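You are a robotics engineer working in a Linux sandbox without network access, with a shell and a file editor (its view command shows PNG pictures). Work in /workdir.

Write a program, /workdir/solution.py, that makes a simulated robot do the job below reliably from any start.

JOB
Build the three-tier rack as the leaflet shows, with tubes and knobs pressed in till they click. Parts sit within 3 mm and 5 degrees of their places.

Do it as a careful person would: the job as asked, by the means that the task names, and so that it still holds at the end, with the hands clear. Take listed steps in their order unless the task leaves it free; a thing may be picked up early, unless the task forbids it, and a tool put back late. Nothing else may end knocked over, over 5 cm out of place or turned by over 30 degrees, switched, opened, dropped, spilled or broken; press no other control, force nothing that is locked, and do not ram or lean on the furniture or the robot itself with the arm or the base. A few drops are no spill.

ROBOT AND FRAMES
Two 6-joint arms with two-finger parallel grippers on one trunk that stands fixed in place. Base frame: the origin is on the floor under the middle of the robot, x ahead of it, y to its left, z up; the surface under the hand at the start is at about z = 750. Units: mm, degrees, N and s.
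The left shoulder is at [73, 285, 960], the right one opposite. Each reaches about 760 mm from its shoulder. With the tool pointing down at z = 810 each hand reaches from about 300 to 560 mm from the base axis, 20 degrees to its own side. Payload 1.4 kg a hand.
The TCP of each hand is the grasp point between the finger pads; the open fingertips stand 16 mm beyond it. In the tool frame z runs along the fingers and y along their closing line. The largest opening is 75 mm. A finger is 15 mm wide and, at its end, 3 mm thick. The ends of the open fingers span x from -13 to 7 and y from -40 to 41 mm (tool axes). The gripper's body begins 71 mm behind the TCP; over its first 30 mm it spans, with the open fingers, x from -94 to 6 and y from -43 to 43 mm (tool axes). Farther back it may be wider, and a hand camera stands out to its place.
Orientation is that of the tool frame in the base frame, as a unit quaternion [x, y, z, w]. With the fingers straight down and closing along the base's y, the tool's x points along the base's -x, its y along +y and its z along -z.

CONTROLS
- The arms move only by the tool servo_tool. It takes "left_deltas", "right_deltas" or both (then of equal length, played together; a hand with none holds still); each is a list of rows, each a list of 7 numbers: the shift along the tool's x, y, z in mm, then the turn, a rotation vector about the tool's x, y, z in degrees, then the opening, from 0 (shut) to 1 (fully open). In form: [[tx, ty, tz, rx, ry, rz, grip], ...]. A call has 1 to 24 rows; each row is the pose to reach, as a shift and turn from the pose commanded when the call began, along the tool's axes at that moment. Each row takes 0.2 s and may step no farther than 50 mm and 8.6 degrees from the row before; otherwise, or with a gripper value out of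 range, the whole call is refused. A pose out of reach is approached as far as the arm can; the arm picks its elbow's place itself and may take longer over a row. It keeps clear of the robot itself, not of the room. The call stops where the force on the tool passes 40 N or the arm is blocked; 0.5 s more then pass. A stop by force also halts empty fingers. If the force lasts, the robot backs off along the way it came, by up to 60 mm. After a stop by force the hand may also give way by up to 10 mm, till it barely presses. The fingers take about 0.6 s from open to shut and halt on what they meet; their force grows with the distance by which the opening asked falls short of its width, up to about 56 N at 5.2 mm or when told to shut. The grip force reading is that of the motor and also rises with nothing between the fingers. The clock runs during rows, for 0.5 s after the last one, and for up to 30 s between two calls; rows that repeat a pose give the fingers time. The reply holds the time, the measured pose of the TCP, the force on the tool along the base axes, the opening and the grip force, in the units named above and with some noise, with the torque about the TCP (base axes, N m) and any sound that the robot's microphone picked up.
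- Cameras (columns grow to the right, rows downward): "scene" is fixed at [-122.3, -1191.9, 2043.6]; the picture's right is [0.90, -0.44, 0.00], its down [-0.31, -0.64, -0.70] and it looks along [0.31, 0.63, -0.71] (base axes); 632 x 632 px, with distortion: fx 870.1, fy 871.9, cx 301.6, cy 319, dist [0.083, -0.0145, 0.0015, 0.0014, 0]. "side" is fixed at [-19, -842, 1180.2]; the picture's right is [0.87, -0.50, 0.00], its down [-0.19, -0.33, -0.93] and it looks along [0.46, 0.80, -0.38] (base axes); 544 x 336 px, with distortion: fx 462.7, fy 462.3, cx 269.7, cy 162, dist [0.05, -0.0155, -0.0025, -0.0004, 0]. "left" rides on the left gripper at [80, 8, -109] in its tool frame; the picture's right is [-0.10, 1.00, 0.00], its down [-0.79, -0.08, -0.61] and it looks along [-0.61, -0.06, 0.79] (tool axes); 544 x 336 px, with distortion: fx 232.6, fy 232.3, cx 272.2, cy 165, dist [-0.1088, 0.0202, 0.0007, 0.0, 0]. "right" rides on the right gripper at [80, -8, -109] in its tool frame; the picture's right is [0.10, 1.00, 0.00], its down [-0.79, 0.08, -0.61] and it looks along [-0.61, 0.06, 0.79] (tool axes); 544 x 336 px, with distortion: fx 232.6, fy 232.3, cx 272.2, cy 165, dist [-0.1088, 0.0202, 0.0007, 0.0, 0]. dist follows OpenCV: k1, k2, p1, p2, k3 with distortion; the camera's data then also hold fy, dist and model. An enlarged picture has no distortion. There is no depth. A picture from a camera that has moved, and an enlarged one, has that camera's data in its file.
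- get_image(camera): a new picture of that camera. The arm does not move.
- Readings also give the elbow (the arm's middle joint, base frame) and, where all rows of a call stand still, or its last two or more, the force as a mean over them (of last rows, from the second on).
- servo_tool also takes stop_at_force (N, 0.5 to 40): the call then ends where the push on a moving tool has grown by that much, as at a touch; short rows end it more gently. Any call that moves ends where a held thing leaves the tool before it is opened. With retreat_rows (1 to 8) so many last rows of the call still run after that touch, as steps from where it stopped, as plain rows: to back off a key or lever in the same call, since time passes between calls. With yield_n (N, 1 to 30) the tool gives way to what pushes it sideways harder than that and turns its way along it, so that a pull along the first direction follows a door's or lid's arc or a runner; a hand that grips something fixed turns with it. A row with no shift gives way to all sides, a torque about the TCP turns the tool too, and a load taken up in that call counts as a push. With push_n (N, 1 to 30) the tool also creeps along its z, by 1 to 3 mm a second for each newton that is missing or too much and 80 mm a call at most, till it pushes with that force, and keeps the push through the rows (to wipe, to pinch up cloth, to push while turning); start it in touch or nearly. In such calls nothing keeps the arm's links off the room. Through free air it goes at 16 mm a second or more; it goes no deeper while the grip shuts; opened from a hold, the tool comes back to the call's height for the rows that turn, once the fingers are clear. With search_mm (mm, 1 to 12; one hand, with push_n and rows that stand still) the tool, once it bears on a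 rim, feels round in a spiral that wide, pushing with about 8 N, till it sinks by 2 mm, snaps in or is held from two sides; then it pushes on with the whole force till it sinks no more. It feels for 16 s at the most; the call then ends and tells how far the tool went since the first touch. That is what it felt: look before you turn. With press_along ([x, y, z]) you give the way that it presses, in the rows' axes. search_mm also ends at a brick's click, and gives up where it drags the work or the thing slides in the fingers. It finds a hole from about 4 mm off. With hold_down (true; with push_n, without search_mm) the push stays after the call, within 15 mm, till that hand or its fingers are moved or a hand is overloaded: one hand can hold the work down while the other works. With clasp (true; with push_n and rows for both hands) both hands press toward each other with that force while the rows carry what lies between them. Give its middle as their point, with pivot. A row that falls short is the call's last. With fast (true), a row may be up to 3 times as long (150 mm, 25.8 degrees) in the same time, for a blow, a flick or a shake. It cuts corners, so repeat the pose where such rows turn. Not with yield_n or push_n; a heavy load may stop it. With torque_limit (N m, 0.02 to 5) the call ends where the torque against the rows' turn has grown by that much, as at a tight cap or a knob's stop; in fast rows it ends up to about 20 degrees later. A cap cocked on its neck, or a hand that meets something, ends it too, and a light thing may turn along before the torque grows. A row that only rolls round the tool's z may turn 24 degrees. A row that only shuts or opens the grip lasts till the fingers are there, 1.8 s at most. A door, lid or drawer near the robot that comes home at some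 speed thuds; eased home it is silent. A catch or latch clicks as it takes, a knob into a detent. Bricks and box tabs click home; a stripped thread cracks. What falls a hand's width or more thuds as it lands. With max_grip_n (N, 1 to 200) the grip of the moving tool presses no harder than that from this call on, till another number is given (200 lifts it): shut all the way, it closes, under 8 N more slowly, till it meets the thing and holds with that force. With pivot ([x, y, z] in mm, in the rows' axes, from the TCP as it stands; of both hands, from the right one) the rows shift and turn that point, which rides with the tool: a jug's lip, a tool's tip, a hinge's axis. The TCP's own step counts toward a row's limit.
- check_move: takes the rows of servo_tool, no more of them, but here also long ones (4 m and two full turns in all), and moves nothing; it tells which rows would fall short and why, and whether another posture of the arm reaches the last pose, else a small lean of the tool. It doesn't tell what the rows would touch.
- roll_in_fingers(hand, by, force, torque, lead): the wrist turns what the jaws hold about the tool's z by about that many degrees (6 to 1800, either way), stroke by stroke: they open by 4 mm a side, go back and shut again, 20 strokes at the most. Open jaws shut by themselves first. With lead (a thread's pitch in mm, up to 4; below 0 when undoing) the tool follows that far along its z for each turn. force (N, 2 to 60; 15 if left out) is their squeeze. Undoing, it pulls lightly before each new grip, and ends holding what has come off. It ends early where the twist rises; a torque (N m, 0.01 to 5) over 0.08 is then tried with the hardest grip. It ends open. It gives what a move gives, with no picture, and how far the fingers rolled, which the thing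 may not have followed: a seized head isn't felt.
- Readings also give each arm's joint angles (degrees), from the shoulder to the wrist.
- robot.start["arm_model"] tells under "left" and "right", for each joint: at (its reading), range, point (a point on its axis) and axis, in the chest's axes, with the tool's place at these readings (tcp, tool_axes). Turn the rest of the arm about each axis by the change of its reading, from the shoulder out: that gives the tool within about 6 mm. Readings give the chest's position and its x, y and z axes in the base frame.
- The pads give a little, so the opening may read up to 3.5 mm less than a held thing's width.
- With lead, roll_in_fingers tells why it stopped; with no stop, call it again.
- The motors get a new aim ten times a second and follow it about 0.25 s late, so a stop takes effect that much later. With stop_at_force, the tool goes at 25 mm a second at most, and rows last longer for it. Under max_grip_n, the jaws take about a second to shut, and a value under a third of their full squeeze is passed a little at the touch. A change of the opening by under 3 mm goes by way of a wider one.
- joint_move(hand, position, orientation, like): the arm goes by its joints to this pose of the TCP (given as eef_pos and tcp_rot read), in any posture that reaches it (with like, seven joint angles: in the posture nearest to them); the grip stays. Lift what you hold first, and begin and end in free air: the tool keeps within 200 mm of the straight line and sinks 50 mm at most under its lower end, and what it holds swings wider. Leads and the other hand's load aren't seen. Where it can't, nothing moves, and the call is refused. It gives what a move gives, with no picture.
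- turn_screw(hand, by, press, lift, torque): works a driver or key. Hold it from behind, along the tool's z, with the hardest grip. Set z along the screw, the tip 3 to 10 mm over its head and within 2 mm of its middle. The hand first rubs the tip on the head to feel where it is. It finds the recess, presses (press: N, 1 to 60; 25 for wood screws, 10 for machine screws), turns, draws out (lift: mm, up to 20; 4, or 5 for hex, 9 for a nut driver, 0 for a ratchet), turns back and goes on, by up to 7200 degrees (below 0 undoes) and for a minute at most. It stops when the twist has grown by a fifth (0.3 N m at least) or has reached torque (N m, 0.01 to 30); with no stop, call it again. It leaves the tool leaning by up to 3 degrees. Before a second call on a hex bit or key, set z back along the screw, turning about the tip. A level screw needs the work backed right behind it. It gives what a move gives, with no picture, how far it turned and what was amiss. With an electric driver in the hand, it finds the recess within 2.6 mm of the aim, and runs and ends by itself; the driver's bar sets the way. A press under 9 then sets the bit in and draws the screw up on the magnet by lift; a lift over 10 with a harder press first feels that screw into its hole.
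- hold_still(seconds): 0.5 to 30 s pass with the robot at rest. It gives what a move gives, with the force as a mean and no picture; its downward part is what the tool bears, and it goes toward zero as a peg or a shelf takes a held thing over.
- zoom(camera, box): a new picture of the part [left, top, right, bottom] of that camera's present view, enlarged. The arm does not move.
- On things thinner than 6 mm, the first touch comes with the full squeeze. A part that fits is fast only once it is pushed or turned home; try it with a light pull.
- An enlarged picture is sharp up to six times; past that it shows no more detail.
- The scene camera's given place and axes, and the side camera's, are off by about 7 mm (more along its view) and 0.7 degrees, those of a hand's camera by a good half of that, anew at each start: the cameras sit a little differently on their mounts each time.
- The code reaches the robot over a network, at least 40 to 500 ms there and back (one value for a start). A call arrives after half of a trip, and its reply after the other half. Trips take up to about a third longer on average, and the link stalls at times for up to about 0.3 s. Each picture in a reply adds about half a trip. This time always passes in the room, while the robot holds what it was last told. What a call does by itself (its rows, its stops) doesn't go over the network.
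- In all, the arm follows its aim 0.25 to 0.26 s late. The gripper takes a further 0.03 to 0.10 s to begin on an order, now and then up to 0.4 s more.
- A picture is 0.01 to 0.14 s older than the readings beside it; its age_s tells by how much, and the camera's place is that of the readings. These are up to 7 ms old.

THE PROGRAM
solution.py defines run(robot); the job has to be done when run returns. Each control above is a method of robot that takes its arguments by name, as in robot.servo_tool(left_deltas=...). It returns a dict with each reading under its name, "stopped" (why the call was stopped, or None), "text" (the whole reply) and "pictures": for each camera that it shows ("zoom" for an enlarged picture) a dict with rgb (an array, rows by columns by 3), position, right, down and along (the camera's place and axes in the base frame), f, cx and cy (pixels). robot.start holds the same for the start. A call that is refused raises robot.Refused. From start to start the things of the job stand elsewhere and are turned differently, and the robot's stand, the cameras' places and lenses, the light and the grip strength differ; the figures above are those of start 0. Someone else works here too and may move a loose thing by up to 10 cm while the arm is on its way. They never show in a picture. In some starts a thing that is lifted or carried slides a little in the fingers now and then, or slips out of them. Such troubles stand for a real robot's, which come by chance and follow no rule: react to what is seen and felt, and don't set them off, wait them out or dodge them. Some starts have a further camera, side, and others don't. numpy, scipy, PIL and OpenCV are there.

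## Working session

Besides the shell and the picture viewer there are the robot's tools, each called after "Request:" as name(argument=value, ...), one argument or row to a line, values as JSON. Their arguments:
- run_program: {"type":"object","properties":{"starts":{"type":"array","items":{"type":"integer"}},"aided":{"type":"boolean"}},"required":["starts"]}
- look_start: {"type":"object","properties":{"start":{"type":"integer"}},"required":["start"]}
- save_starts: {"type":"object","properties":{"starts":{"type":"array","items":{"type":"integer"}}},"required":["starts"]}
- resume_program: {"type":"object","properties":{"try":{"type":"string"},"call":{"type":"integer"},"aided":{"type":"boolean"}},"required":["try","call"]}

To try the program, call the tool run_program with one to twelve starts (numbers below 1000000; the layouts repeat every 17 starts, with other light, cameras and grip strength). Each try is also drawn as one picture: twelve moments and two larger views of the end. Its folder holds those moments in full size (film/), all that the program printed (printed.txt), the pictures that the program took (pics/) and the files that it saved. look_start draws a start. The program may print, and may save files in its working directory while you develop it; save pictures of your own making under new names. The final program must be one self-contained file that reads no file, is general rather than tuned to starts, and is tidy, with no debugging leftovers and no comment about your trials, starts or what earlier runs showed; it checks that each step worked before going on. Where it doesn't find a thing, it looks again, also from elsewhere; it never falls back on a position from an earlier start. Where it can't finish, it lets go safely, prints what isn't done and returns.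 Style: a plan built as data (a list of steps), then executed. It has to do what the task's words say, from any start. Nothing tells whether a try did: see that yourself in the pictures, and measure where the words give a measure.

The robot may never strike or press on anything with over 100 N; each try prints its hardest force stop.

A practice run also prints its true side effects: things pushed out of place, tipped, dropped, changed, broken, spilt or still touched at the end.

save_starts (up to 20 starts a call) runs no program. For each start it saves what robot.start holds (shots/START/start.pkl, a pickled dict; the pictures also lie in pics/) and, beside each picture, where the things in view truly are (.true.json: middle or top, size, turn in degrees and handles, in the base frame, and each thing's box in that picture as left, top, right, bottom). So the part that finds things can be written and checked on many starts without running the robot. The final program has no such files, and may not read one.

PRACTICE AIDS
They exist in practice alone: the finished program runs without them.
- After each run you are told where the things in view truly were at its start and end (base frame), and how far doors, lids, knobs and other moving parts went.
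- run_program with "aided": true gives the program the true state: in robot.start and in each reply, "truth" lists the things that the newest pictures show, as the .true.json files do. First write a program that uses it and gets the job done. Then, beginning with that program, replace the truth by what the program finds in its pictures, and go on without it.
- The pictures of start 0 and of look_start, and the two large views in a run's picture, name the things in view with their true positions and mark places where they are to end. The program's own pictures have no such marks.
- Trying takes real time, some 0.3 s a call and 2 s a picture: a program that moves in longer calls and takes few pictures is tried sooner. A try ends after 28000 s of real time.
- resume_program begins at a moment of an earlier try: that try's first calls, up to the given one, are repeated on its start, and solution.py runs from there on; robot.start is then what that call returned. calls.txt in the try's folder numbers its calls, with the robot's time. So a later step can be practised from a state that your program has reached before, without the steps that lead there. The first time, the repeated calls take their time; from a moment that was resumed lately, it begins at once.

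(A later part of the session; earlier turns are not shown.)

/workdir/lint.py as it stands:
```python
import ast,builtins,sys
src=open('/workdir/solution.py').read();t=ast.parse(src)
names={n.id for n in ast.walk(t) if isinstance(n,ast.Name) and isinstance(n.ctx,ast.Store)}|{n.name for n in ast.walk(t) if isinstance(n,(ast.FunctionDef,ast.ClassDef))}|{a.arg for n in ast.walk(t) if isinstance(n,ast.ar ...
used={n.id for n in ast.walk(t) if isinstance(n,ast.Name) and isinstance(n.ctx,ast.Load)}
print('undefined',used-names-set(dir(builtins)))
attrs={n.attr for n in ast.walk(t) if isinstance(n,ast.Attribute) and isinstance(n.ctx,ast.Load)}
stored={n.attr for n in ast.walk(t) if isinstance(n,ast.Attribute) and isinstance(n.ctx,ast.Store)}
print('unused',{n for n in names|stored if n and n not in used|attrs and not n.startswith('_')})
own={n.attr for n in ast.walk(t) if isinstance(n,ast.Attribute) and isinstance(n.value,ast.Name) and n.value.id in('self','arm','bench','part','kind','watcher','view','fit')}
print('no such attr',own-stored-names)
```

Request:
run_program(
  starts=[104,105,107,108,110,111],
)

```text
start 104: the program ran to its end; ended at 1333 s after 959 calls; force stops 0; side effects: none; picture: runs/030_start104/film.png
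truly, at the start (base frame, mm): green bottom tray middle [492.0, 184.0, 773.0], turned -14.0 degrees; pink middle tray middle [625.0, 447.0, 775.0], turned -176.0 degrees; cream top tray middle [400.0, 415.0, 777.0], turned -90.0 degrees; hanging cup middle [296.0, 278.0, 779.0], turned 107.0 degrees; hanging cup middle [281.0, 546.0, 779.0], turned 2.0 degrees; tray divider middle [334.0, -86.0, 781.0], turned -88.0 degrees; tray divider middle [336.0, -156.0, 781.0], turned -88.0 degrees; tray divider middle [339.0, -226.0, 781.0], turned -88.0 degrees; rack tube middle [548.0, -64.0, 808.0], turned 92.0 degrees; rack tube middle [550.0, -120.0, 808.0], turned 92.0 degrees; rack tube middle [552.0, -176.0, 808.0], turned 92.0 degrees; rack tube middle [554.0, -232.0, 808.0], turned 92.0 degrees; rack tube middle [493.0, -66.0, 808.0], turned 92.0 degrees; rack tube middle [495.0, -122.0, 808.0], turned 92.0 degrees; rack tube middle [497.0, -178.0, 808.0], turned 92.0 degrees; rack tube middle [499.0, -234.0, 808.0], turned 92.0 degrees
truly, at the end (base frame, mm): green bottom tray middle [349.0, 95.0, 773.0], turned -31.0 degrees; pink middle tray middle [348.0, 95.0, 890.0], turned 149.0 degrees; cream top tray middle [348.0, 95.0, 1003.0], turned 149.0 degrees; hanging cup middle [426.0, 47.0, 1000.0], turned 149.0 degrees; hanging cup middle [269.0, 142.0, 1000.0], turned -31.0 degrees; tray divider middle [348.0, 95.0, 785.0], turned 149.0 degrees; tray divider middle [347.0, 95.0, 898.0], turned -31.0 degrees; tray divider middle [348.0, 95.0, 1011.0], turned -31.0 degrees; rack tube middle [296.0, 173.0, 833.0], turned 162.0 degrees; rack tube middle [255.0, 106.0, 833.0], turned 162.0 degrees; rack tube middle [295.0, 173.0, 946.0], turned 142.0 degrees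; rack tube middle [255.0, 106.0, 946.0], turned -178.0 degrees; rack tube middle [442.0, 84.0, 833.0], turned 122.0 degrees; rack tube middle [401.0, 17.0, 833.0], turned 122.0 degrees; rack tube middle [441.0, 84.0, 946.0], turned 122.0 degrees; rack tube middle [401.0, 17.0, 946.0], turned 143.0 degrees
Starting over: the divider is not between the fingers
Starting over: the divider is not between the fingers
The rack is built.
step 24 calls 959 sim 1333s cpu 171s mem 295

start 105: the program ran to its end; ended at 1090 s after 941 calls; force stops 0; side effects: none; picture: runs/030_start105/film.png
truly, at the start (base frame, mm): green bottom tray middle [400.0, -97.0, 773.0], turned -80.0 degrees; pink middle tray middle [546.0, 224.0, 777.0], turned -94.0 degrees; cream top tray middle [406.0, 235.0, 777.0], turned -94.0 degrees; hanging cup middle [306.0, 216.0, 782.0], turned -6.0 degrees; hanging cup middle [464.0, 61.0, 774.0], turned 147.0 degrees; tray divider middle [345.0, -280.0, 781.0], turned -90.0 degrees; tray divider middle [345.0, -350.0, 781.0], turned -90.0 degrees; tray divider middle [345.0, -420.0, 781.0], turned -90.0 degrees; rack tube middle [560.0, -266.0, 808.0], turned 90.0 degrees; rack tube middle [560.0, -322.0, 808.0], turned 90.0 degrees; rack tube middle [560.0, -378.0, 808.0], turned 90.0 degrees; rack tube middle [560.0, -434.0, 808.0], turned 90.0 degrees; rack tube middle [505.0, -266.0, 808.0], turned 90.0 degrees; rack tube middle [505.0, -322.0, 808.0], turned 90.0 degrees; rack tube middle [505.0, -378.0, 808.0], turned 90.0 degrees; rack tube middle [505.0, -434.0, 808.0], turned 90.0 degrees
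truly, at the end (base frame, mm): green bottom tray middle [340.0, -17.0, 773.0], turned -45.0 degrees; pink middle tray middle [339.0, -17.0, 890.0], turned -45.0 degrees; cream top tray middle [339.0, -17.0, 1003.0], turned -45.0 degrees; hanging cup middle [274.0, 48.0, 1000.0], turned -45.0 degrees; hanging cup middle [404.0, -82.0, 1000.0], turned 135.0 degrees; tray divider middle [339.0, -17.0, 1011.0], turned -45.0 degrees; tray divider middle [340.0, -17.0, 785.0], turned -45.0 degrees; tray divider middle [340.0, -17.0, 898.0], turned -45.0 degrees; rack tube middle [428.0, -50.0, 833.0], turned 125.0 degrees; rack tube middle [252.0, 16.0, 833.0], turned 145.0 degrees; rack tube middle [306.0, 71.0, 946.0], turned 144.0 degrees; rack tube middle [251.0, 15.0, 946.0], turned 166.0 degrees; rack tube middle [307.0, 71.0, 833.0], turned 144.0 degrees; rack tube middle [373.0, -105.0, 833.0], turned 126.0 degrees; rack tube middle [428.0, -50.0, 946.0], turned 125.0 degrees; rack tube middle [372.0, -105.0, 946.0], turned 147.0 degrees
The rack is built.
step 24 calls 941 sim 1090s cpu 131s mem 252

start 107: the program ran to its end; ended at 1430 s after 808 calls; force stops 0; side effects: none; picture: runs/030_start107/film.png
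truly, at the start (base frame, mm): green bottom tray middle [371.0, 50.0, 773.0], turned 139.0 degrees; pink middle tray middle [541.0, 328.0, 777.0], turned -101.0 degrees; cream top tray middle [404.0, 356.0, 777.0], turned -101.0 degrees; hanging cup middle [288.0, 453.0, 782.0], turned 102.0 degrees; hanging cup middle [253.0, 295.0, 782.0], turned -26.0 degrees; tray divider middle [345.0, -180.0, 781.0], turned -90.0 degrees; tray divider middle [345.0, -250.0, 781.0], turned -90.0 degrees; tray divider middle [345.0, -320.0, 781.0], turned -90.0 degrees; rack tube middle [560.0, -166.0, 808.0], turned 90.0 degrees; rack tube middle [560.0, -222.0, 808.0], turned 90.0 degrees; rack tube middle [560.0, -278.0, 808.0], turned 90.0 degrees; rack tube middle [560.0, -334.0, 808.0], turned 90.0 degrees; rack tube middle [505.0, -166.0, 808.0], turned 90.0 degrees; rack tube middle [505.0, -222.0, 808.0], turned 90.0 degrees; rack tube middle [505.0, -278.0, 808.0], turned 90.0 degrees; rack tube middle [505.0, -334.0, 808.0], turned 90.0 degrees
truly, at the end (base frame, mm): green bottom tray middle [338.0, 14.0, 773.0], turned 150.0 degrees; pink middle tray middle [338.0, 14.0, 890.0], turned 150.0 degrees; cream top tray middle [339.0, 14.0, 1003.0], turned 150.0 degrees; hanging cup middle [260.0, 62.0, 1000.0], turned -30.0 degrees; hanging cup middle [417.0, -33.0, 1000.0], turned 150.0 degrees; tray divider middle [339.0, 15.0, 1011.0], turned -30.0 degrees; tray divider middle [338.0, 15.0, 898.0], turned -30.0 degrees; tray divider middle [339.0, 15.0, 785.0], turned -30.0 degrees; rack tube middle [284.0, 91.0, 833.0], turned 119.0 degrees; rack tube middle [245.0, 24.0, 833.0], turned 159.0 degrees; rack tube middle [284.0, 91.0, 946.0], turned 159.0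 degrees; rack tube middle [244.0, 24.0, 946.0], turned 160.0 degrees; rack tube middle [432.0, 5.0, 833.0], turned 119.0 degrees; rack tube middle [392.0, -63.0, 833.0], turned 99.0 degrees; rack tube middle [431.0, 5.0, 946.0], turned 139.0 degrees; rack tube middle [392.0, -63.0, 946.0], turned 119.0 degrees
The rack is built.
step 24 calls 808 sim 1430s cpu 132s mem 252

start 108: the program ran to its end; ended at 1335 s after 1040 calls; force stops 0; side effects: none; picture: runs/030_start108/film.png
truly, at the start (base frame, mm): green bottom tray middle [483.0, 63.0, 773.0], turned 139.0 degrees; pink middle tray middle [547.0, 381.0, 777.0], turned -93.0 degrees; cream top tray middle [337.0, 318.0, 777.0], turned -19.0 degrees; hanging cup middle [392.0, 479.0, 782.0], turned -1.0 degrees; hanging cup middle [516.0, 218.0, 774.0], turned 131.0 degrees; tray divider middle [345.0, -130.0, 781.0], turned -90.0 degrees; tray divider middle [345.0, -200.0, 781.0], turned -90.0 degrees; tray divider middle [345.0, -270.0, 781.0], turned -90.0 degrees; rack tube middle [560.0, -116.0, 808.0], turned 90.0 degrees; rack tube middle [560.0, -172.0, 808.0], turned 90.0 degrees; rack tube middle [560.0, -228.0, 808.0], turned 90.0 degrees; rack tube middle [560.0, -284.0, 808.0], turned 90.0 degrees; rack tube middle [505.0, -116.0, 808.0], turned 90.0 degrees; rack tube middle [505.0, -172.0, 808.0], turned 90.0 degrees; rack tube middle [505.0, -228.0, 808.0], turned 90.0 degrees; rack tube middle [505.0, -284.0, 808.0], turned 90.0 degrees
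truly, at the end (base frame, mm): green bottom tray middle [340.0, 41.0, 773.0], turned 150.0 degrees; pink middle tray middle [340.0, 40.0, 890.0], turned 150.0 degrees; cream top tray middle [341.0, 41.0, 1003.0], turned -30.0 degrees; hanging cup middle [260.0, 85.0, 1000.0], turned -30.0 degrees; hanging cup middle [421.0, -4.0, 1000.0], turned 150.0 degrees; tray divider middle [340.0, 41.0, 898.0], turned -29.0 degrees; tray divider middle [340.0, 41.0, 1011.0], turned -30.0 degrees; tray divider middle [340.0, 41.0, 785.0], turned -30.0 degrees; rack tube middle [285.0, 117.0, 833.0], turned 140.0 degrees; rack tube middle [247.0, 49.0, 833.0], turned 140.0 degrees; rack tube middle [285.0, 117.0, 946.0], turned 161.0 degrees; rack tube middle [247.0, 49.0, 946.0], turned 161.0 degrees; rack tube middle [434.0, 32.0, 833.0], turned 120.0 degrees; rack tube middle [395.0, -36.0, 833.0], turned 100.0 degrees; rack tube middle [434.0, 32.0, 946.0], turned 141.0 degrees; rack tube middle [395.0, -36.0, 946.0], turned 120.0 degrees
Starting over: something holds the right hand back
Starting over: no knob is to be seen
The rack is built.
step 24 calls 1040 sim 1335s cpu 253s mem 315

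start 110: the program ran to its end; ended at 1550 s after 975 calls; force stops 0; side effects: none; picture: runs/030_start110/film.png
truly, at the start (base frame, mm): green bottom tray middle [445.0, 33.0, 773.0], turned 0.0 degrees; pink middle tray middle [508.0, 288.0, 777.0], turned -93.0 degrees; cream top tray middle [368.0, 296.0, 777.0], turned -93.0 degrees; hanging cup middle [235.0, 164.0, 778.0], turned -78.0 degrees; hanging cup middle [292.0, 93.0, 774.0], turned 82.0 degrees; tray divider middle [288.0, -182.0, 781.0], turned -90.0 degrees; tray divider middle [288.0, -252.0, 781.0], turned -90.0 degrees; tray divider middle [288.0, -322.0, 781.0], turned -90.0 degrees; rack tube middle [503.0, -168.0, 808.0], turned 90.0 degrees; rack tube middle [503.0, -224.0, 808.0], turned 90.0 degrees; rack tube middle [503.0, -280.0, 808.0], turned 90.0 degrees; rack tube middle [503.0, -336.0, 808.0], turned 90.0 degrees; rack tube middle [448.0, -168.0, 808.0], turned 90.0 degrees; rack tube middle [448.0, -224.0, 808.0], turned 90.0 degrees; rack tube middle [448.0, -280.0, 808.0], turned 90.0 degrees; rack tube middle [448.0, -336.0, 808.0], turned 90.0 degrees
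truly, at the end (base frame, mm): green bottom tray middle [348.0, 13.0, 773.0], turned -45.0 degrees; pink middle tray middle [348.0, 12.0, 890.0], turned 135.0 degrees; cream top tray middle [347.0, 12.0, 1003.0], turned 135.0 degrees; hanging cup middle [283.0, 78.0, 1000.0], turned -45.0 degrees; hanging cup middle [412.0, -53.0, 1000.0], turned 135.0 degrees; tray divider middle [349.0, 13.0, 785.0], turned -45.0 degrees; tray divider middle [348.0, 13.0, 898.0], turned -45.0 degrees; tray divider middle [346.0, 12.0, 1011.0], turned -45.0 degrees; rack tube middle [436.0, -21.0, 833.0], turned 104.0 degrees; rack tube middle [381.0, -76.0, 833.0], turned 124.0 degrees; rack tube middle [436.0, -21.0, 946.0], turned 125.0 degrees; rack tube middle [380.0, -76.0, 946.0], turned 125.0 degrees; rack tube middle [316.0, 101.0, 833.0], turned 124.0 degrees; rack tube middle [261.0, 46.0, 833.0], turned 125.0 degrees; rack tube middle [315.0, 101.0, 946.0], turned 144.0 degrees; rack tube middle [260.0, 46.0, 946.0], turned 145.0 degrees
Starting over: the cup is not between the fingers
Starting over: the cup is not between the fingers
The rack is built.
step 24 calls 975 sim 1550s cpu 174s mem 255

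start 111: the program ran to its end; ended at 1537 s after 865 calls; force stops 0; side effects: none; picture: runs/030_start111/film.png
truly, at the start (base frame, mm): green bottom tray middle [533.0, 10.0, 773.0], turned 125.0 degrees; pink middle tray middle [540.0, 265.0, 777.0], turned -90.0 degrees; cream top tray middle [338.0, 331.0, 777.0], turned 24.0 degrees; hanging cup middle [374.0, 2.0, 774.0], turned -24.0 degrees; hanging cup middle [277.0, -13.0, 774.0], turned -174.0 degrees; tray divider middle [345.0, -230.0, 781.0], turned -90.0 degrees; tray divider middle [345.0, -300.0, 781.0], turned -90.0 degrees; tray divider middle [345.0, -370.0, 781.0], turned -90.0 degrees; rack tube middle [560.0, -216.0, 808.0], turned 90.0 degrees; rack tube middle [560.0, -272.0, 808.0], turned 90.0 degrees; rack tube middle [560.0, -328.0, 808.0], turned 90.0 degrees; rack tube middle [560.0, -384.0, 808.0], turned 90.0 degrees; rack tube middle [505.0, -216.0, 808.0], turned 90.0 degrees; rack tube middle [505.0, -272.0, 808.0], turned 90.0 degrees; rack tube middle [505.0, -328.0, 808.0], turned 90.0 degrees; rack tube middle [505.0, -384.0, 808.0], turned 90.0 degrees
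truly, at the end (base frame, mm): green bottom tray middle [342.0, 0.0, 773.0], turned 136.0 degrees; pink middle tray middle [341.0, 0.0, 890.0], turned -44.0 degrees; cream top tray middle [340.0, 0.0, 1003.0], turned -44.0 degrees; hanging cup middle [274.0, 64.0, 1000.0], turned -44.0 degrees; hanging cup middle [406.0, -64.0, 1000.0], turned 136.0 degrees; tray divider middle [342.0, 1.0, 785.0], turned -44.0 degrees; tray divider middle [340.0, 1.0, 1011.0], turned -44.0 degrees; tray divider middle [342.0, 0.0, 898.0], turned -44.0 degrees; rack tube middle [430.0, -32.0, 833.0], turned 125.0 degrees; rack tube middle [375.0, -88.0, 833.0], turned 126.0 degrees; rack tube middle [429.0, -32.0, 946.0], turned 125.0 degrees; rack tube middle [375.0, -88.0, 946.0], turned 125.0 degrees; rack tube middle [308.0, 88.0, 833.0], turned 125.0 degrees; rack tube middle [253.0, 32.0, 833.0], turned 145.0 degrees; rack tube middle [307.0, 88.0, 946.0], turned 145.0 degrees; rack tube middle [253.0, 32.0, 946.0], turned 145.0 degrees
The rack is built.
step 24 calls 865 sim 1536s cpu 143s mem 233
```

```bash
cd /workdir && cat build.sh && ./build.sh final && python3 lint.py | tail -8 && wc -l solution.py && grep -n "open(\|dev.cfg\|truth\|pickle" solution.py | head; diff -r src src_030 && echo same; ls
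```

```text
#!/bin/bash
# build.sh [final]
cd /workdir
if [ "$1" = final ]; then cat src/[a-y]_*.py > solution.py; else cat src/*.py > solution.py; fi
python3 -m py_compile solution.py
undefined set()
unused {'found_rack', 'lay_ready', 'clear_site', 'fill_seat'}
no such attr set()
2519 solution.py
same
__pycache__
an1.py
an2.py
an3.py
an4.py
armerr.pkl
b1.py
b2.py
b3.py
b4.py
b5.py
b6.py
bench.sh
build.sh
c1.py
c2.py
c3.py
c4.py
c5.py
c6.py
cal1.py
cal2.py
cal3.py
cal4.py
cases
cov1.py
cs.py
dev.cfg
dry.py
dry2.py
dryall.sh
dryref.pkl
e1.py
e2.py
e3.py
e4.py
e5.py
ed.py
fake.py
final_026.py
fu.py
geo.py
harvest.py
keys.py
kin.py
kin0.py
knobs.pkl
lint.py
log.txt
m.py
mk.sh
mont.py
pics
pk.py
pm.py
q1.py
q2.py
rp.py
runs
s1.py
s2.py
s3.py
s4.py
s5.py
shapes0.py
shots
sights.pkl
solution.py
src
src_017
src_018
src_020
src_022
src_023
src_024
src_025
src_026
src_028
src_030
st.py
start0
t1.py
top.py
tr.py
v
x1.py
x2.py
x3.py
x4.py
xlib.py
```

Request:
run_program(
  starts=[113,114,115,117,118,119],
)

```text
start 113: the program ran to its end; ended at 997 s after 807 calls; force stops 0; side effects: none; picture: runs/031_start113/film.png
truly, at the start (base frame, mm): green bottom tray middle [419.0, -27.0, 773.0], turned -139.0 degrees; pink middle tray middle [530.0, 255.0, 777.0], turned -91.0 degrees; cream top tray middle [390.0, 257.0, 777.0], turned -91.0 degrees; hanging cup middle [397.0, 420.0, 774.0], turned -174.0 degrees; hanging cup middle [260.0, 57.0, 774.0], turned -105.0 degrees; tray divider middle [345.0, -230.0, 781.0], turned -90.0 degrees; tray divider middle [345.0, -300.0, 781.0], turned -90.0 degrees; tray divider middle [345.0, -370.0, 781.0], turned -90.0 degrees; rack tube middle [560.0, -216.0, 808.0], turned 90.0 degrees;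 rack tube middle [560.0, -272.0, 808.0], turned 90.0 degrees; rack tube middle [560.0, -328.0, 808.0], turned 90.0 degrees; rack tube middle [560.0, -384.0, 808.0], turned 90.0 degrees; rack tube middle [505.0, -216.0, 808.0], turned 90.0 degrees; rack tube middle [505.0, -272.0, 808.0], turned 90.0 degrees; rack tube middle [505.0, -328.0, 808.0], turned 90.0 degrees; rack tube middle [505.0, -384.0, 808.0], turned 90.0 degrees
truly, at the end (base frame, mm): green bottom tray middle [337.0, -7.0, 773.0], turned 135.0 degrees; pink middle tray middle [336.0, -7.0, 890.0], turned -45.0 degrees; cream top tray middle [336.0, -7.0, 1003.0], turned -45.0 degrees; hanging cup middle [400.0, -72.0, 1000.0], turned 135.0 degrees; hanging cup middle [271.0, 58.0, 1000.0], turned -45.0 degrees; tray divider middle [337.0, -7.0, 785.0], turned -45.0 degrees; tray divider middle [336.0, -7.0, 898.0], turned -45.0 degrees; tray divider middle [336.0, -6.0, 1011.0], turned -45.0 degrees; rack tube middle [425.0, -40.0, 833.0], turned 124.0 degrees; rack tube middle [370.0, -95.0, 833.0], turned 123.0 degrees; rack tube middle [424.0, -40.0, 946.0], turned 125.0 degrees; rack tube middle [369.0, -95.0, 946.0], turned 145.0 degrees; rack tube middle [304.0, 81.0, 833.0], turned 124.0 degrees; rack tube middle [249.0, 26.0, 833.0], turned 164.0 degrees; rack tube middle [303.0, 81.0, 946.0], turned 144.0 degrees; rack tube middle [248.0, 26.0, 946.0], turned -175.0 degrees
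The rack is built.

start 114: the program ran to its end; ended at 1420 s after 976 calls; force stops 0; side effects: none; picture: runs/031_start114/film.png
truly, at the start (base frame, mm): green bottom tray middle [305.0, 123.0, 773.0], turned -49.0 degrees; pink middle tray middle [493.0, 409.0, 777.0], turned -92.0 degrees; cream top tray middle [353.0, 415.0, 777.0], turned -92.0 degrees; hanging cup middle [205.0, 453.0, 780.0], turned -141.0 degrees; hanging cup middle [470.0, 224.0, 774.0], turned -57.0 degrees; tray divider middle [295.0, -80.0, 781.0], turned -90.0 degrees; tray divider middle [295.0, -150.0, 781.0], turned -90.0 degrees; tray divider middle [295.0, -220.0, 781.0], turned -90.0 degrees; rack tube middle [510.0, -66.0, 808.0], turned 90.0 degrees; rack tube middle [510.0, -122.0, 808.0], turned 90.0 degrees; rack tube middle [510.0, -178.0, 808.0], turned 90.0 degrees; rack tube middle [510.0, -234.0, 808.0], turned 90.0 degrees; rack tube middle [455.0, -66.0, 808.0], turned 90.0 degrees; rack tube middle [455.0, -122.0, 808.0], turned 90.0 degrees; rack tube middle [455.0, -178.0, 808.0], turned 90.0 degrees; rack tube middle [455.0, -234.0, 808.0], turned 90.0 degrees
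truly, at the end (base frame, mm): green bottom tray middle [319.0, 85.0, 773.0], turned -29.0 degrees; pink middle tray middle [318.0, 85.0, 890.0], turned 151.0 degrees; cream top tray middle [318.0, 84.0, 1003.0], turned 151.0 degrees; hanging cup middle [397.0, 38.0, 1000.0], turned 151.0 degrees; hanging cup middle [237.0, 129.0, 1000.0], turned -29.0 degrees; tray divider middle [319.0, 86.0, 785.0], turned -29.0 degrees; tray divider middle [318.0, 85.0, 898.0], turned -29.0 degrees; tray divider middle [318.0, 85.0, 1011.0], turned -29.0 degrees; rack tube middle [263.0, 161.0, 833.0], turned 160.0 degrees; rack tube middle [225.0, 93.0, 833.0], turned 121.0 degrees; rack tube middle [263.0, 161.0, 946.0], turned 159.0 degrees; rack tube middle [225.0, 93.0, 946.0], turned -180.0 degrees; rack tube middle [412.0, 77.0, 833.0], turned 121.0 degrees; rack tube middle [374.0, 9.0, 833.0], turned 120.0 degrees; rack tube middle [412.0, 76.0, 946.0], turned 120.0 degrees; rack tube middle [373.0, 9.0, 946.0], turned 121.0 degrees
The rack is built.

start 115: the program ran to its end; ended at 1298 s after 956 calls; force stops 0; side effects: none; picture: runs/031_start115/film.png
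truly, at the start (base frame, mm): green bottom tray middle [354.0, -37.0, 773.0], turned -178.0 degrees; pink middle tray middle [534.0, 339.0, 777.0], turned -92.0 degrees; cream top tray middle [394.0, 344.0, 777.0], turned -92.0 degrees; hanging cup middle [278.0, 79.0, 774.0], turned -92.0 degrees; hanging cup middle [545.0, -5.0, 774.0], turned 34.0 degrees; tray divider middle [345.0, -180.0, 781.0], turned -90.0 degrees; tray divider middle [345.0, -250.0, 781.0], turned -90.0 degrees; tray divider middle [345.0, -320.0, 781.0], turned -90.0 degrees; rack tube middle [560.0, -166.0, 808.0], turned 90.0 degrees; rack tube middle [560.0, -222.0, 808.0], turned 90.0 degrees; rack tube middle [560.0, -278.0, 808.0], turned 90.0 degrees; rack tube middle [560.0, -334.0, 808.0], turned 90.0 degrees; rack tube middle [505.0, -166.0, 808.0], turned 90.0 degrees; rack tube middle [505.0, -222.0, 808.0], turned 90.0 degrees; rack tube middle [505.0, -278.0, 808.0], turned 90.0 degrees; rack tube middle [505.0, -334.0, 808.0], turned 90.0 degrees
truly, at the end (base frame, mm): green bottom tray middle [338.0, 14.0, 773.0], turned 150.0 degrees; pink middle tray middle [337.0, 14.0, 890.0], turned 150.0 degrees; cream top tray middle [336.0, 14.0, 1003.0], turned 150.0 degrees; hanging cup middle [256.0, 59.0, 1000.0], turned -30.0 degrees; hanging cup middle [416.0, -32.0, 1000.0], turned 150.0 degrees; tray divider middle [337.0, 14.0, 785.0], turned -30.0 degrees; tray divider middle [336.0, 14.0, 1011.0], turned -30.0 degrees; tray divider middle [337.0, 14.0, 898.0], turned -30.0 degrees; rack tube middle [283.0, 91.0, 833.0], turned 139.0 degrees; rack tube middle [244.0, 23.0, 833.0], turned 160.0 degrees; rack tube middle [282.0, 91.0, 946.0], turned 158.0 degrees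; rack tube middle [243.0, 23.0, 946.0], turned 159.0 degrees; rack tube middle [431.0, 5.0, 833.0], turned 119.0 degrees; rack tube middle [392.0, -62.0, 833.0], turned 100.0 degrees; rack tube middle [430.0, 5.0, 946.0], turned 119.0 degrees; rack tube middle [391.0, -62.0, 946.0], turned 120.0 degrees
The rack is built.

start 117: the program ran to its end; ended at 1430 s after 850 calls; force stops 0; side effects: none; picture: runs/031_start117/film.png
truly, at the start (base frame, mm): green bottom tray middle [473.0, 55.0, 773.0], turned -180.0 degrees; pink middle tray middle [580.0, 373.0, 777.0], turned -173.0 degrees; cream top tray middle [403.0, 344.0, 777.0], turned -95.0 degrees; hanging cup middle [285.0, 149.0, 774.0], turned 124.0 degrees; hanging cup middle [270.0, 257.0, 782.0], turned 63.0 degrees; tray divider middle [345.0, -180.0, 781.0], turned -90.0 degrees; tray divider middle [345.0, -250.0, 781.0], turned -90.0 degrees; tray divider middle [345.0, -320.0, 781.0], turned -90.0 degrees; rack tube middle [560.0, -166.0, 808.0], turned 90.0 degrees; rack tube middle [560.0, -222.0, 808.0], turned 90.0 degrees; rack tube middle [560.0, -278.0, 808.0], turned 90.0 degrees; rack tube middle [560.0, -334.0, 808.0], turned 90.0 degrees; rack tube middle [505.0, -166.0, 808.0], turned 90.0 degrees; rack tube middle [505.0, -222.0, 808.0], turned 90.0 degrees; rack tube middle [505.0, -278.0, 808.0], turned 90.0 degrees; rack tube middle [505.0, -334.0, 808.0], turned 90.0 degrees
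truly, at the end (base frame, mm): green bottom tray middle [361.0, 2.0, 773.0], turned 135.0 degrees; pink middle tray middle [360.0, 3.0, 890.0], turned 135.0 degrees; cream top tray middle [359.0, 3.0, 1003.0], turned 135.0 degrees; hanging cup middle [425.0, -62.0, 1000.0], turned 135.0 degrees; hanging cup middle [296.0, 69.0, 1000.0], turned -45.0 degrees; tray divider middle [359.0, 3.0, 1011.0], turned -45.0 degrees; tray divider middle [361.0, 3.0, 785.0], turned -45.0 degrees; tray divider middle [360.0, 4.0, 898.0], turned -45.0 degrees; rack tube middle [328.0, 90.0, 833.0], turned 125.0 degrees; rack tube middle [394.0, -86.0, 833.0], turned 125.0 degrees; rack tube middle [327.0, 91.0, 946.0], turned 144.0 degrees; rack tube middle [393.0, -85.0, 946.0], turned 125.0 degrees; rack tube middle [449.0, -30.0, 833.0], turned 105.0 degrees; rack tube middle [273.0, 35.0, 833.0], turned 145.0 degrees; rack tube middle [448.0, -30.0, 946.0], turned 125.0 degrees; rack tube middle [272.0, 35.0, 946.0], turned 145.0 degrees
The rack is built.

start 118: the program ran to its end; ended at 1105 s after 804 calls; force stops 0; side effects: none; picture: runs/031_start118/film.png
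truly, at the start (base frame, mm): green bottom tray middle [392.0, 27.0, 773.0], turned -100.0 degrees; pink middle tray middle [616.0, 358.0, 776.0], turned -13.0 degrees; cream top tray middle [402.0, 321.0, 777.0], turned -89.0 degrees; hanging cup middle [269.0, 395.0, 782.0], turned -169.0 degrees; hanging cup middle [273.0, 155.0, 774.0], turned -120.0 degrees; tray divider middle [345.0, -180.0, 781.0], turned -90.0 degrees; tray divider middle [345.0, -250.0, 781.0], turned -90.0 degrees; tray divider middle [345.0, -320.0, 781.0], turned -90.0 degrees; rack tube middle [560.0, -166.0, 808.0], turned 90.0 degrees; rack tube middle [560.0, -222.0, 808.0], turned 90.0 degrees; rack tube middle [560.0, -278.0, 808.0], turned 90.0 degrees; rack tube middle [560.0, -334.0, 808.0], turned 90.0 degrees; rack tube middle [505.0, -166.0, 808.0], turned 90.0 degrees; rack tube middle [505.0, -222.0, 808.0], turned 90.0 degrees; rack tube middle [505.0, -278.0, 808.0], turned 90.0 degrees; rack tube middle [505.0, -334.0, 808.0], turned 90.0 degrees
truly, at the end (base frame, mm): green bottom tray middle [336.0, 21.0, 773.0], turned -30.0 degrees; pink middle tray middle [616.0, 358.0, 776.0], turned -13.0 degrees; cream top tray middle [402.0, 321.0, 777.0], turned -89.0 degrees; hanging cup middle [255.0, -86.0, 774.0], turned 150.0 degrees; hanging cup middle [563.0, 158.0, 774.0], turned -30.0 degrees; tray divider middle [534.0, -43.0, 773.0], turned -62.0 degrees; tray divider middle [345.0, -250.0, 781.0], turned -90.0 degrees; tray divider middle [345.0, -320.0, 781.0], turned -90.0 degrees; rack tube middle [560.0, -166.0, 808.0], turned 90.0 degrees; rack tube middle [560.0, -222.0, 808.0], turned 90.0 degrees; rack tube middle [560.0, -278.0, 808.0], turned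 90.0 degrees; rack tube middle [560.0, -334.0, 808.0], turned 90.0 degrees; rack tube middle [505.0, -166.0, 808.0], turned 90.0 degrees; rack tube middle [505.0, -222.0, 808.0], turned 90.0 degrees; rack tube middle [505.0, -278.0, 808.0], turned 90.0 degrees; rack tube middle [505.0, -334.0, 808.0], turned 90.0 degrees
Starting over: the divider does not go in
Starting over: the divider does not go in
Starting over: the divider does not go in
Starting over: the divider does not go in
Starting over: the divider does not go in
Starting over: the divider does not go in
Starting over: the divider does not go in
Giving up: the divider did not get to its place
Not in place: divider (tier 1), tube (tier 1), tube (tier 1), tube (tier 1), tube (tier 1), pink tray (tier 1), divider (tier 2), tube (tier 2), tube (tier 2), tube (tier 2), tube (tier 2), cream tray (tier 2), divider (tier 3), knob (tier 3), knob (tier 3), knob (tier 3), knob (tier 3), cup (tier 3), cup (tier 3)

start 119: the program ran to its end; ended at 1158 s after 864 calls; force stops 0; side effects: none; picture: runs/031_start119/film.png
truly, at the start (base frame, mm): green bottom tray middle [500.0, -52.0, 773.0], turned -179.0 degrees; pink middle tray middle [564.0, 156.0, 777.0], turned -84.0 degrees; cream top tray middle [400.0, 215.0, 777.0], turned -90.0 degrees; hanging cup middle [353.0, 70.0, 774.0], turned -169.0 degrees; hanging cup middle [313.0, -79.0, 774.0], turned 114.0 degrees; tray divider middle [345.0, -280.0, 781.0], turned -90.0 degrees; tray divider middle [345.0, -350.0, 781.0], turned -90.0 degrees; tray divider middle [345.0, -420.0, 781.0], turned -90.0 degrees; rack tube middle [560.0, -266.0, 808.0], turned 90.0 degrees; rack tube middle [560.0, -322.0, 808.0], turned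 90.0 degrees; rack tube middle [560.0, -378.0, 808.0], turned 90.0 degrees; rack tube middle [560.0, -434.0, 808.0], turned 90.0 degrees; rack tube middle [505.0, -266.0, 808.0], turned 90.0 degrees; rack tube middle [505.0, -322.0, 808.0], turned 90.0 degrees; rack tube middle [505.0, -378.0, 808.0], turned 90.0 degrees; rack tube middle [505.0, -434.0, 808.0], turned 90.0 degrees
truly, at the end (base frame, mm): green bottom tray middle [340.0, -8.0, 773.0], turned 150.0 degrees; pink middle tray middle [339.0, -8.0, 890.0], turned -30.0 degrees; cream top tray middle [339.0, -8.0, 1003.0], turned -30.0 degrees; hanging cup middle [259.0, 38.0, 1000.0], turned -30.0 degrees; hanging cup middle [419.0, -54.0, 1000.0], turned 150.0 degrees; tray divider middle [339.0, -7.0, 1011.0], turned -30.0 degrees; tray divider middle [340.0, -7.0, 785.0], turned -30.0 degrees; tray divider middle [340.0, -7.0, 898.0], turned -30.0 degrees; rack tube middle [286.0, 69.0, 833.0], turned 140.0 degrees; rack tube middle [246.0, 2.0, 833.0], turned 140.0 degrees; rack tube middle [285.0, 69.0, 946.0], turned 139.0 degrees; rack tube middle [246.0, 1.0, 946.0], turned 161.0 degrees; rack tube middle [433.0, -17.0, 833.0], turned 120.0 degrees; rack tube middle [394.0, -85.0, 833.0], turned 120.0 degrees; rack tube middle [433.0, -17.0, 946.0], turned 120.0 degrees; rack tube middle [394.0, -85.0, 946.0], turned 141.0 degrees
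The rack is built.
```

View /workdir/runs/031_start118/film.png

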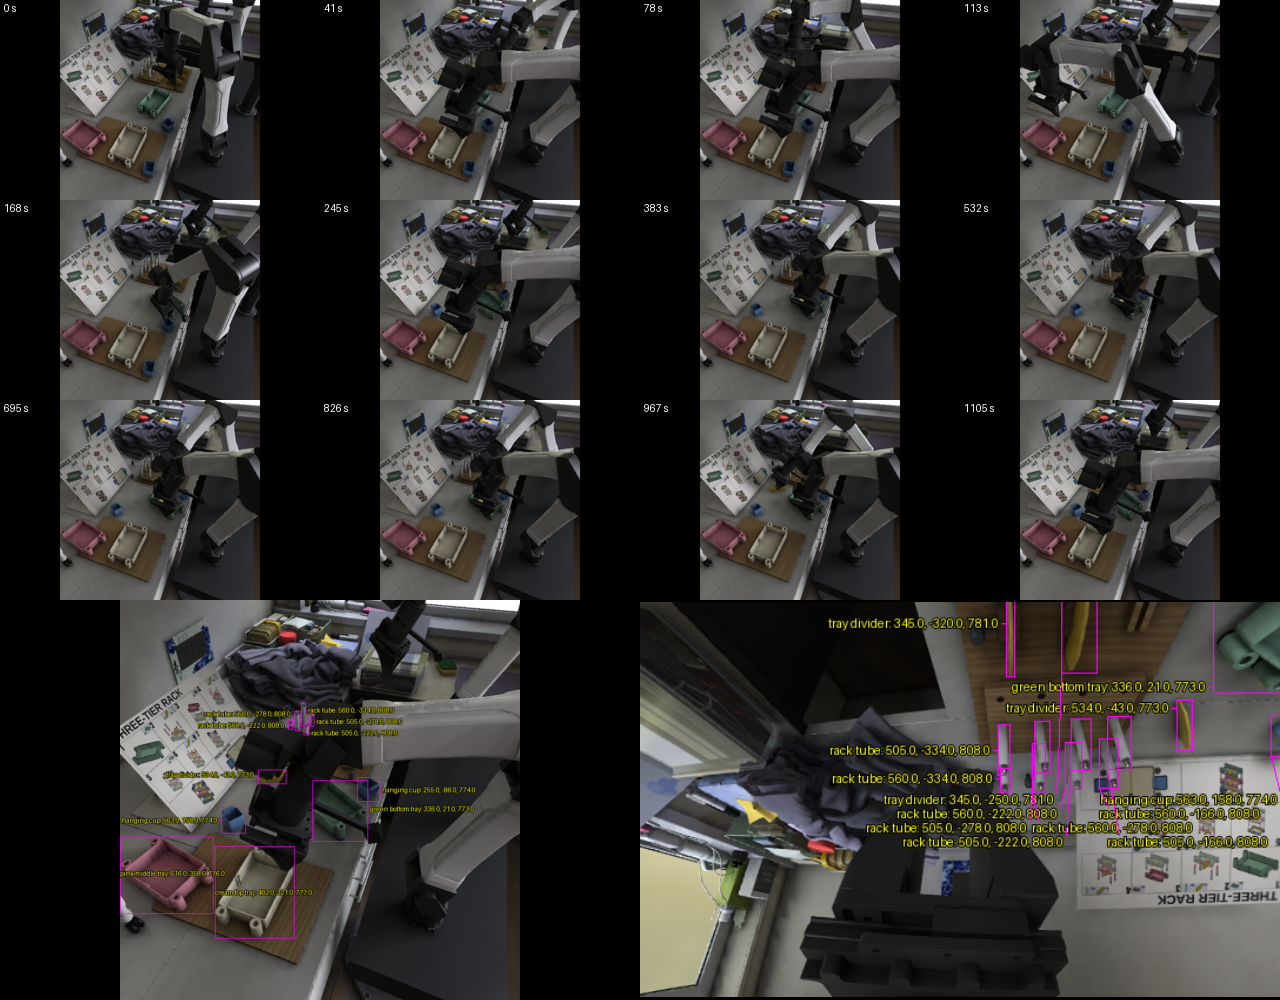

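```bash
cd /workdir && ls runs/031_start118 && head -c 600 runs/031_start118/calls.txt; echo; cat /tmp/w/calls.py; cat pm.py; cat /tmp/w/pm2.py; wc -l src/*
```

```text
calls.txt
film
film.png
pics
printed.txt
solution.py
1 0.2 s get_image
2 0.5 s get_image
3 1.5 s joint_move
4 3.5 s servo_tool
5 3.7 s get_image
6 5.2 s zoom
7 6.4 s joint_move
8 8.7 s servo_tool
9 8.9 s zoom
10 9.1 s zoom
11 13.4 s servo_tool
12 13.6 s zoom
13 17.1 s servo_tool
14 17.3 s zoom
15 22.4 s servo_tool
16 22.6 s zoom
17 24.9 s servo_tool
18 25.1 s zoom
19 28.1 s servo_tool
20 31.2 s servo_tool
21 31.4 s zoom
22 31.7 s zoom
23 34.5 s servo_tool
24 34.7 s zoom
25 37.5 s servo_tool
26 37.7 s zoom
27 40.8 s servo_tool
28 41.0 s zoom
29 44.2 s servo_tool
30 44.3 s zoom
31 46.9 s servo_tool
32 47.1 s zoom
33 51.1 s servo_tool
34 54.3 s ser
import pickle,sys,numpy as np
np.set_printoptions(precision=1,suppress=True,linewidth=170)
run,a,b,hand=sys.argv[1],int(sys.argv[2]),int(sys.argv[3]),sys.argv[4]
f=open(f'/workdir/runs/{run}/rec.pkl','rb');i=0
while i<=b:
    name,kw,d=pickle.load(f)
    if i>=a and hand+'_eef_pos' in d:print(i,name,len(kw.get(hand+'_deltas',[])),d[hand+'_eef_pos'],'F',d.get(hand+'_force'),'q',d[hand+'_joint angles'],d[hand+'_opening'],d.get('heard',''),d.get('stopped') or '')
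    i+=1
"""pm.py RUN callnos... : montage of a run's own pictures -> /tmp/w/a.png"""
import sys,glob,os,cv2,numpy as np
d=f'/workdir/runs/{sys.argv[1]}'
calls=[l.split()[0] for l in open(d+'/calls.txt') if l.split()[-1] in('zoom','get_image')]
files=sorted((f for f in glob.glob(d+'/pics/*.png') if not os.path.basename(f).startswith('000_')),key=lambda f:int(os.path.basename(f).split('_')[0]))
print(len(calls),len(files));F=dict(zip(calls,files));ims=[]
for n in sys.argv[2:]:
    im=cv2.resize((255*(cv2.imread(F[n])/255)**.6).astype(np.uint8),(400,247));cv2.putText(im,n+' '+os.path.basename(F[n]),(4,16),0,.55,(0,255,255),1);ims.append(im)
while len(ims)%4:ims.append(0*ims[0])
cv2.imwrite('/tmp/w/a.png',np.vstack([np.hstack(ims[i:i+4]) for i in range(0,len(ims),4)]))
import subprocess,cv2,numpy as np,sys
ims=[]
for a in sys.argv[1:]:
    subprocess.run(['python3','/workdir/pm.py',*a.split()],capture_output=True);ims.append(cv2.imread('/tmp/w/a.png'))
cv2.imwrite('/tmp/w/a.png',np.vstack(ims))
    28 src/a_head.py
   127 src/b_frames.py
   213 src/c_shapes.py
   151 src/c_tkinds.py
   398 src/d_vision.py
   301 src/e_arm.py
   139 src/f_room.py
   414 src/g_bench.py
   289 src/h_plan.py
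   160 src/i_fitting.py
   299 src/j_job.py
   131 src/z_dev.py
  2650 total
```

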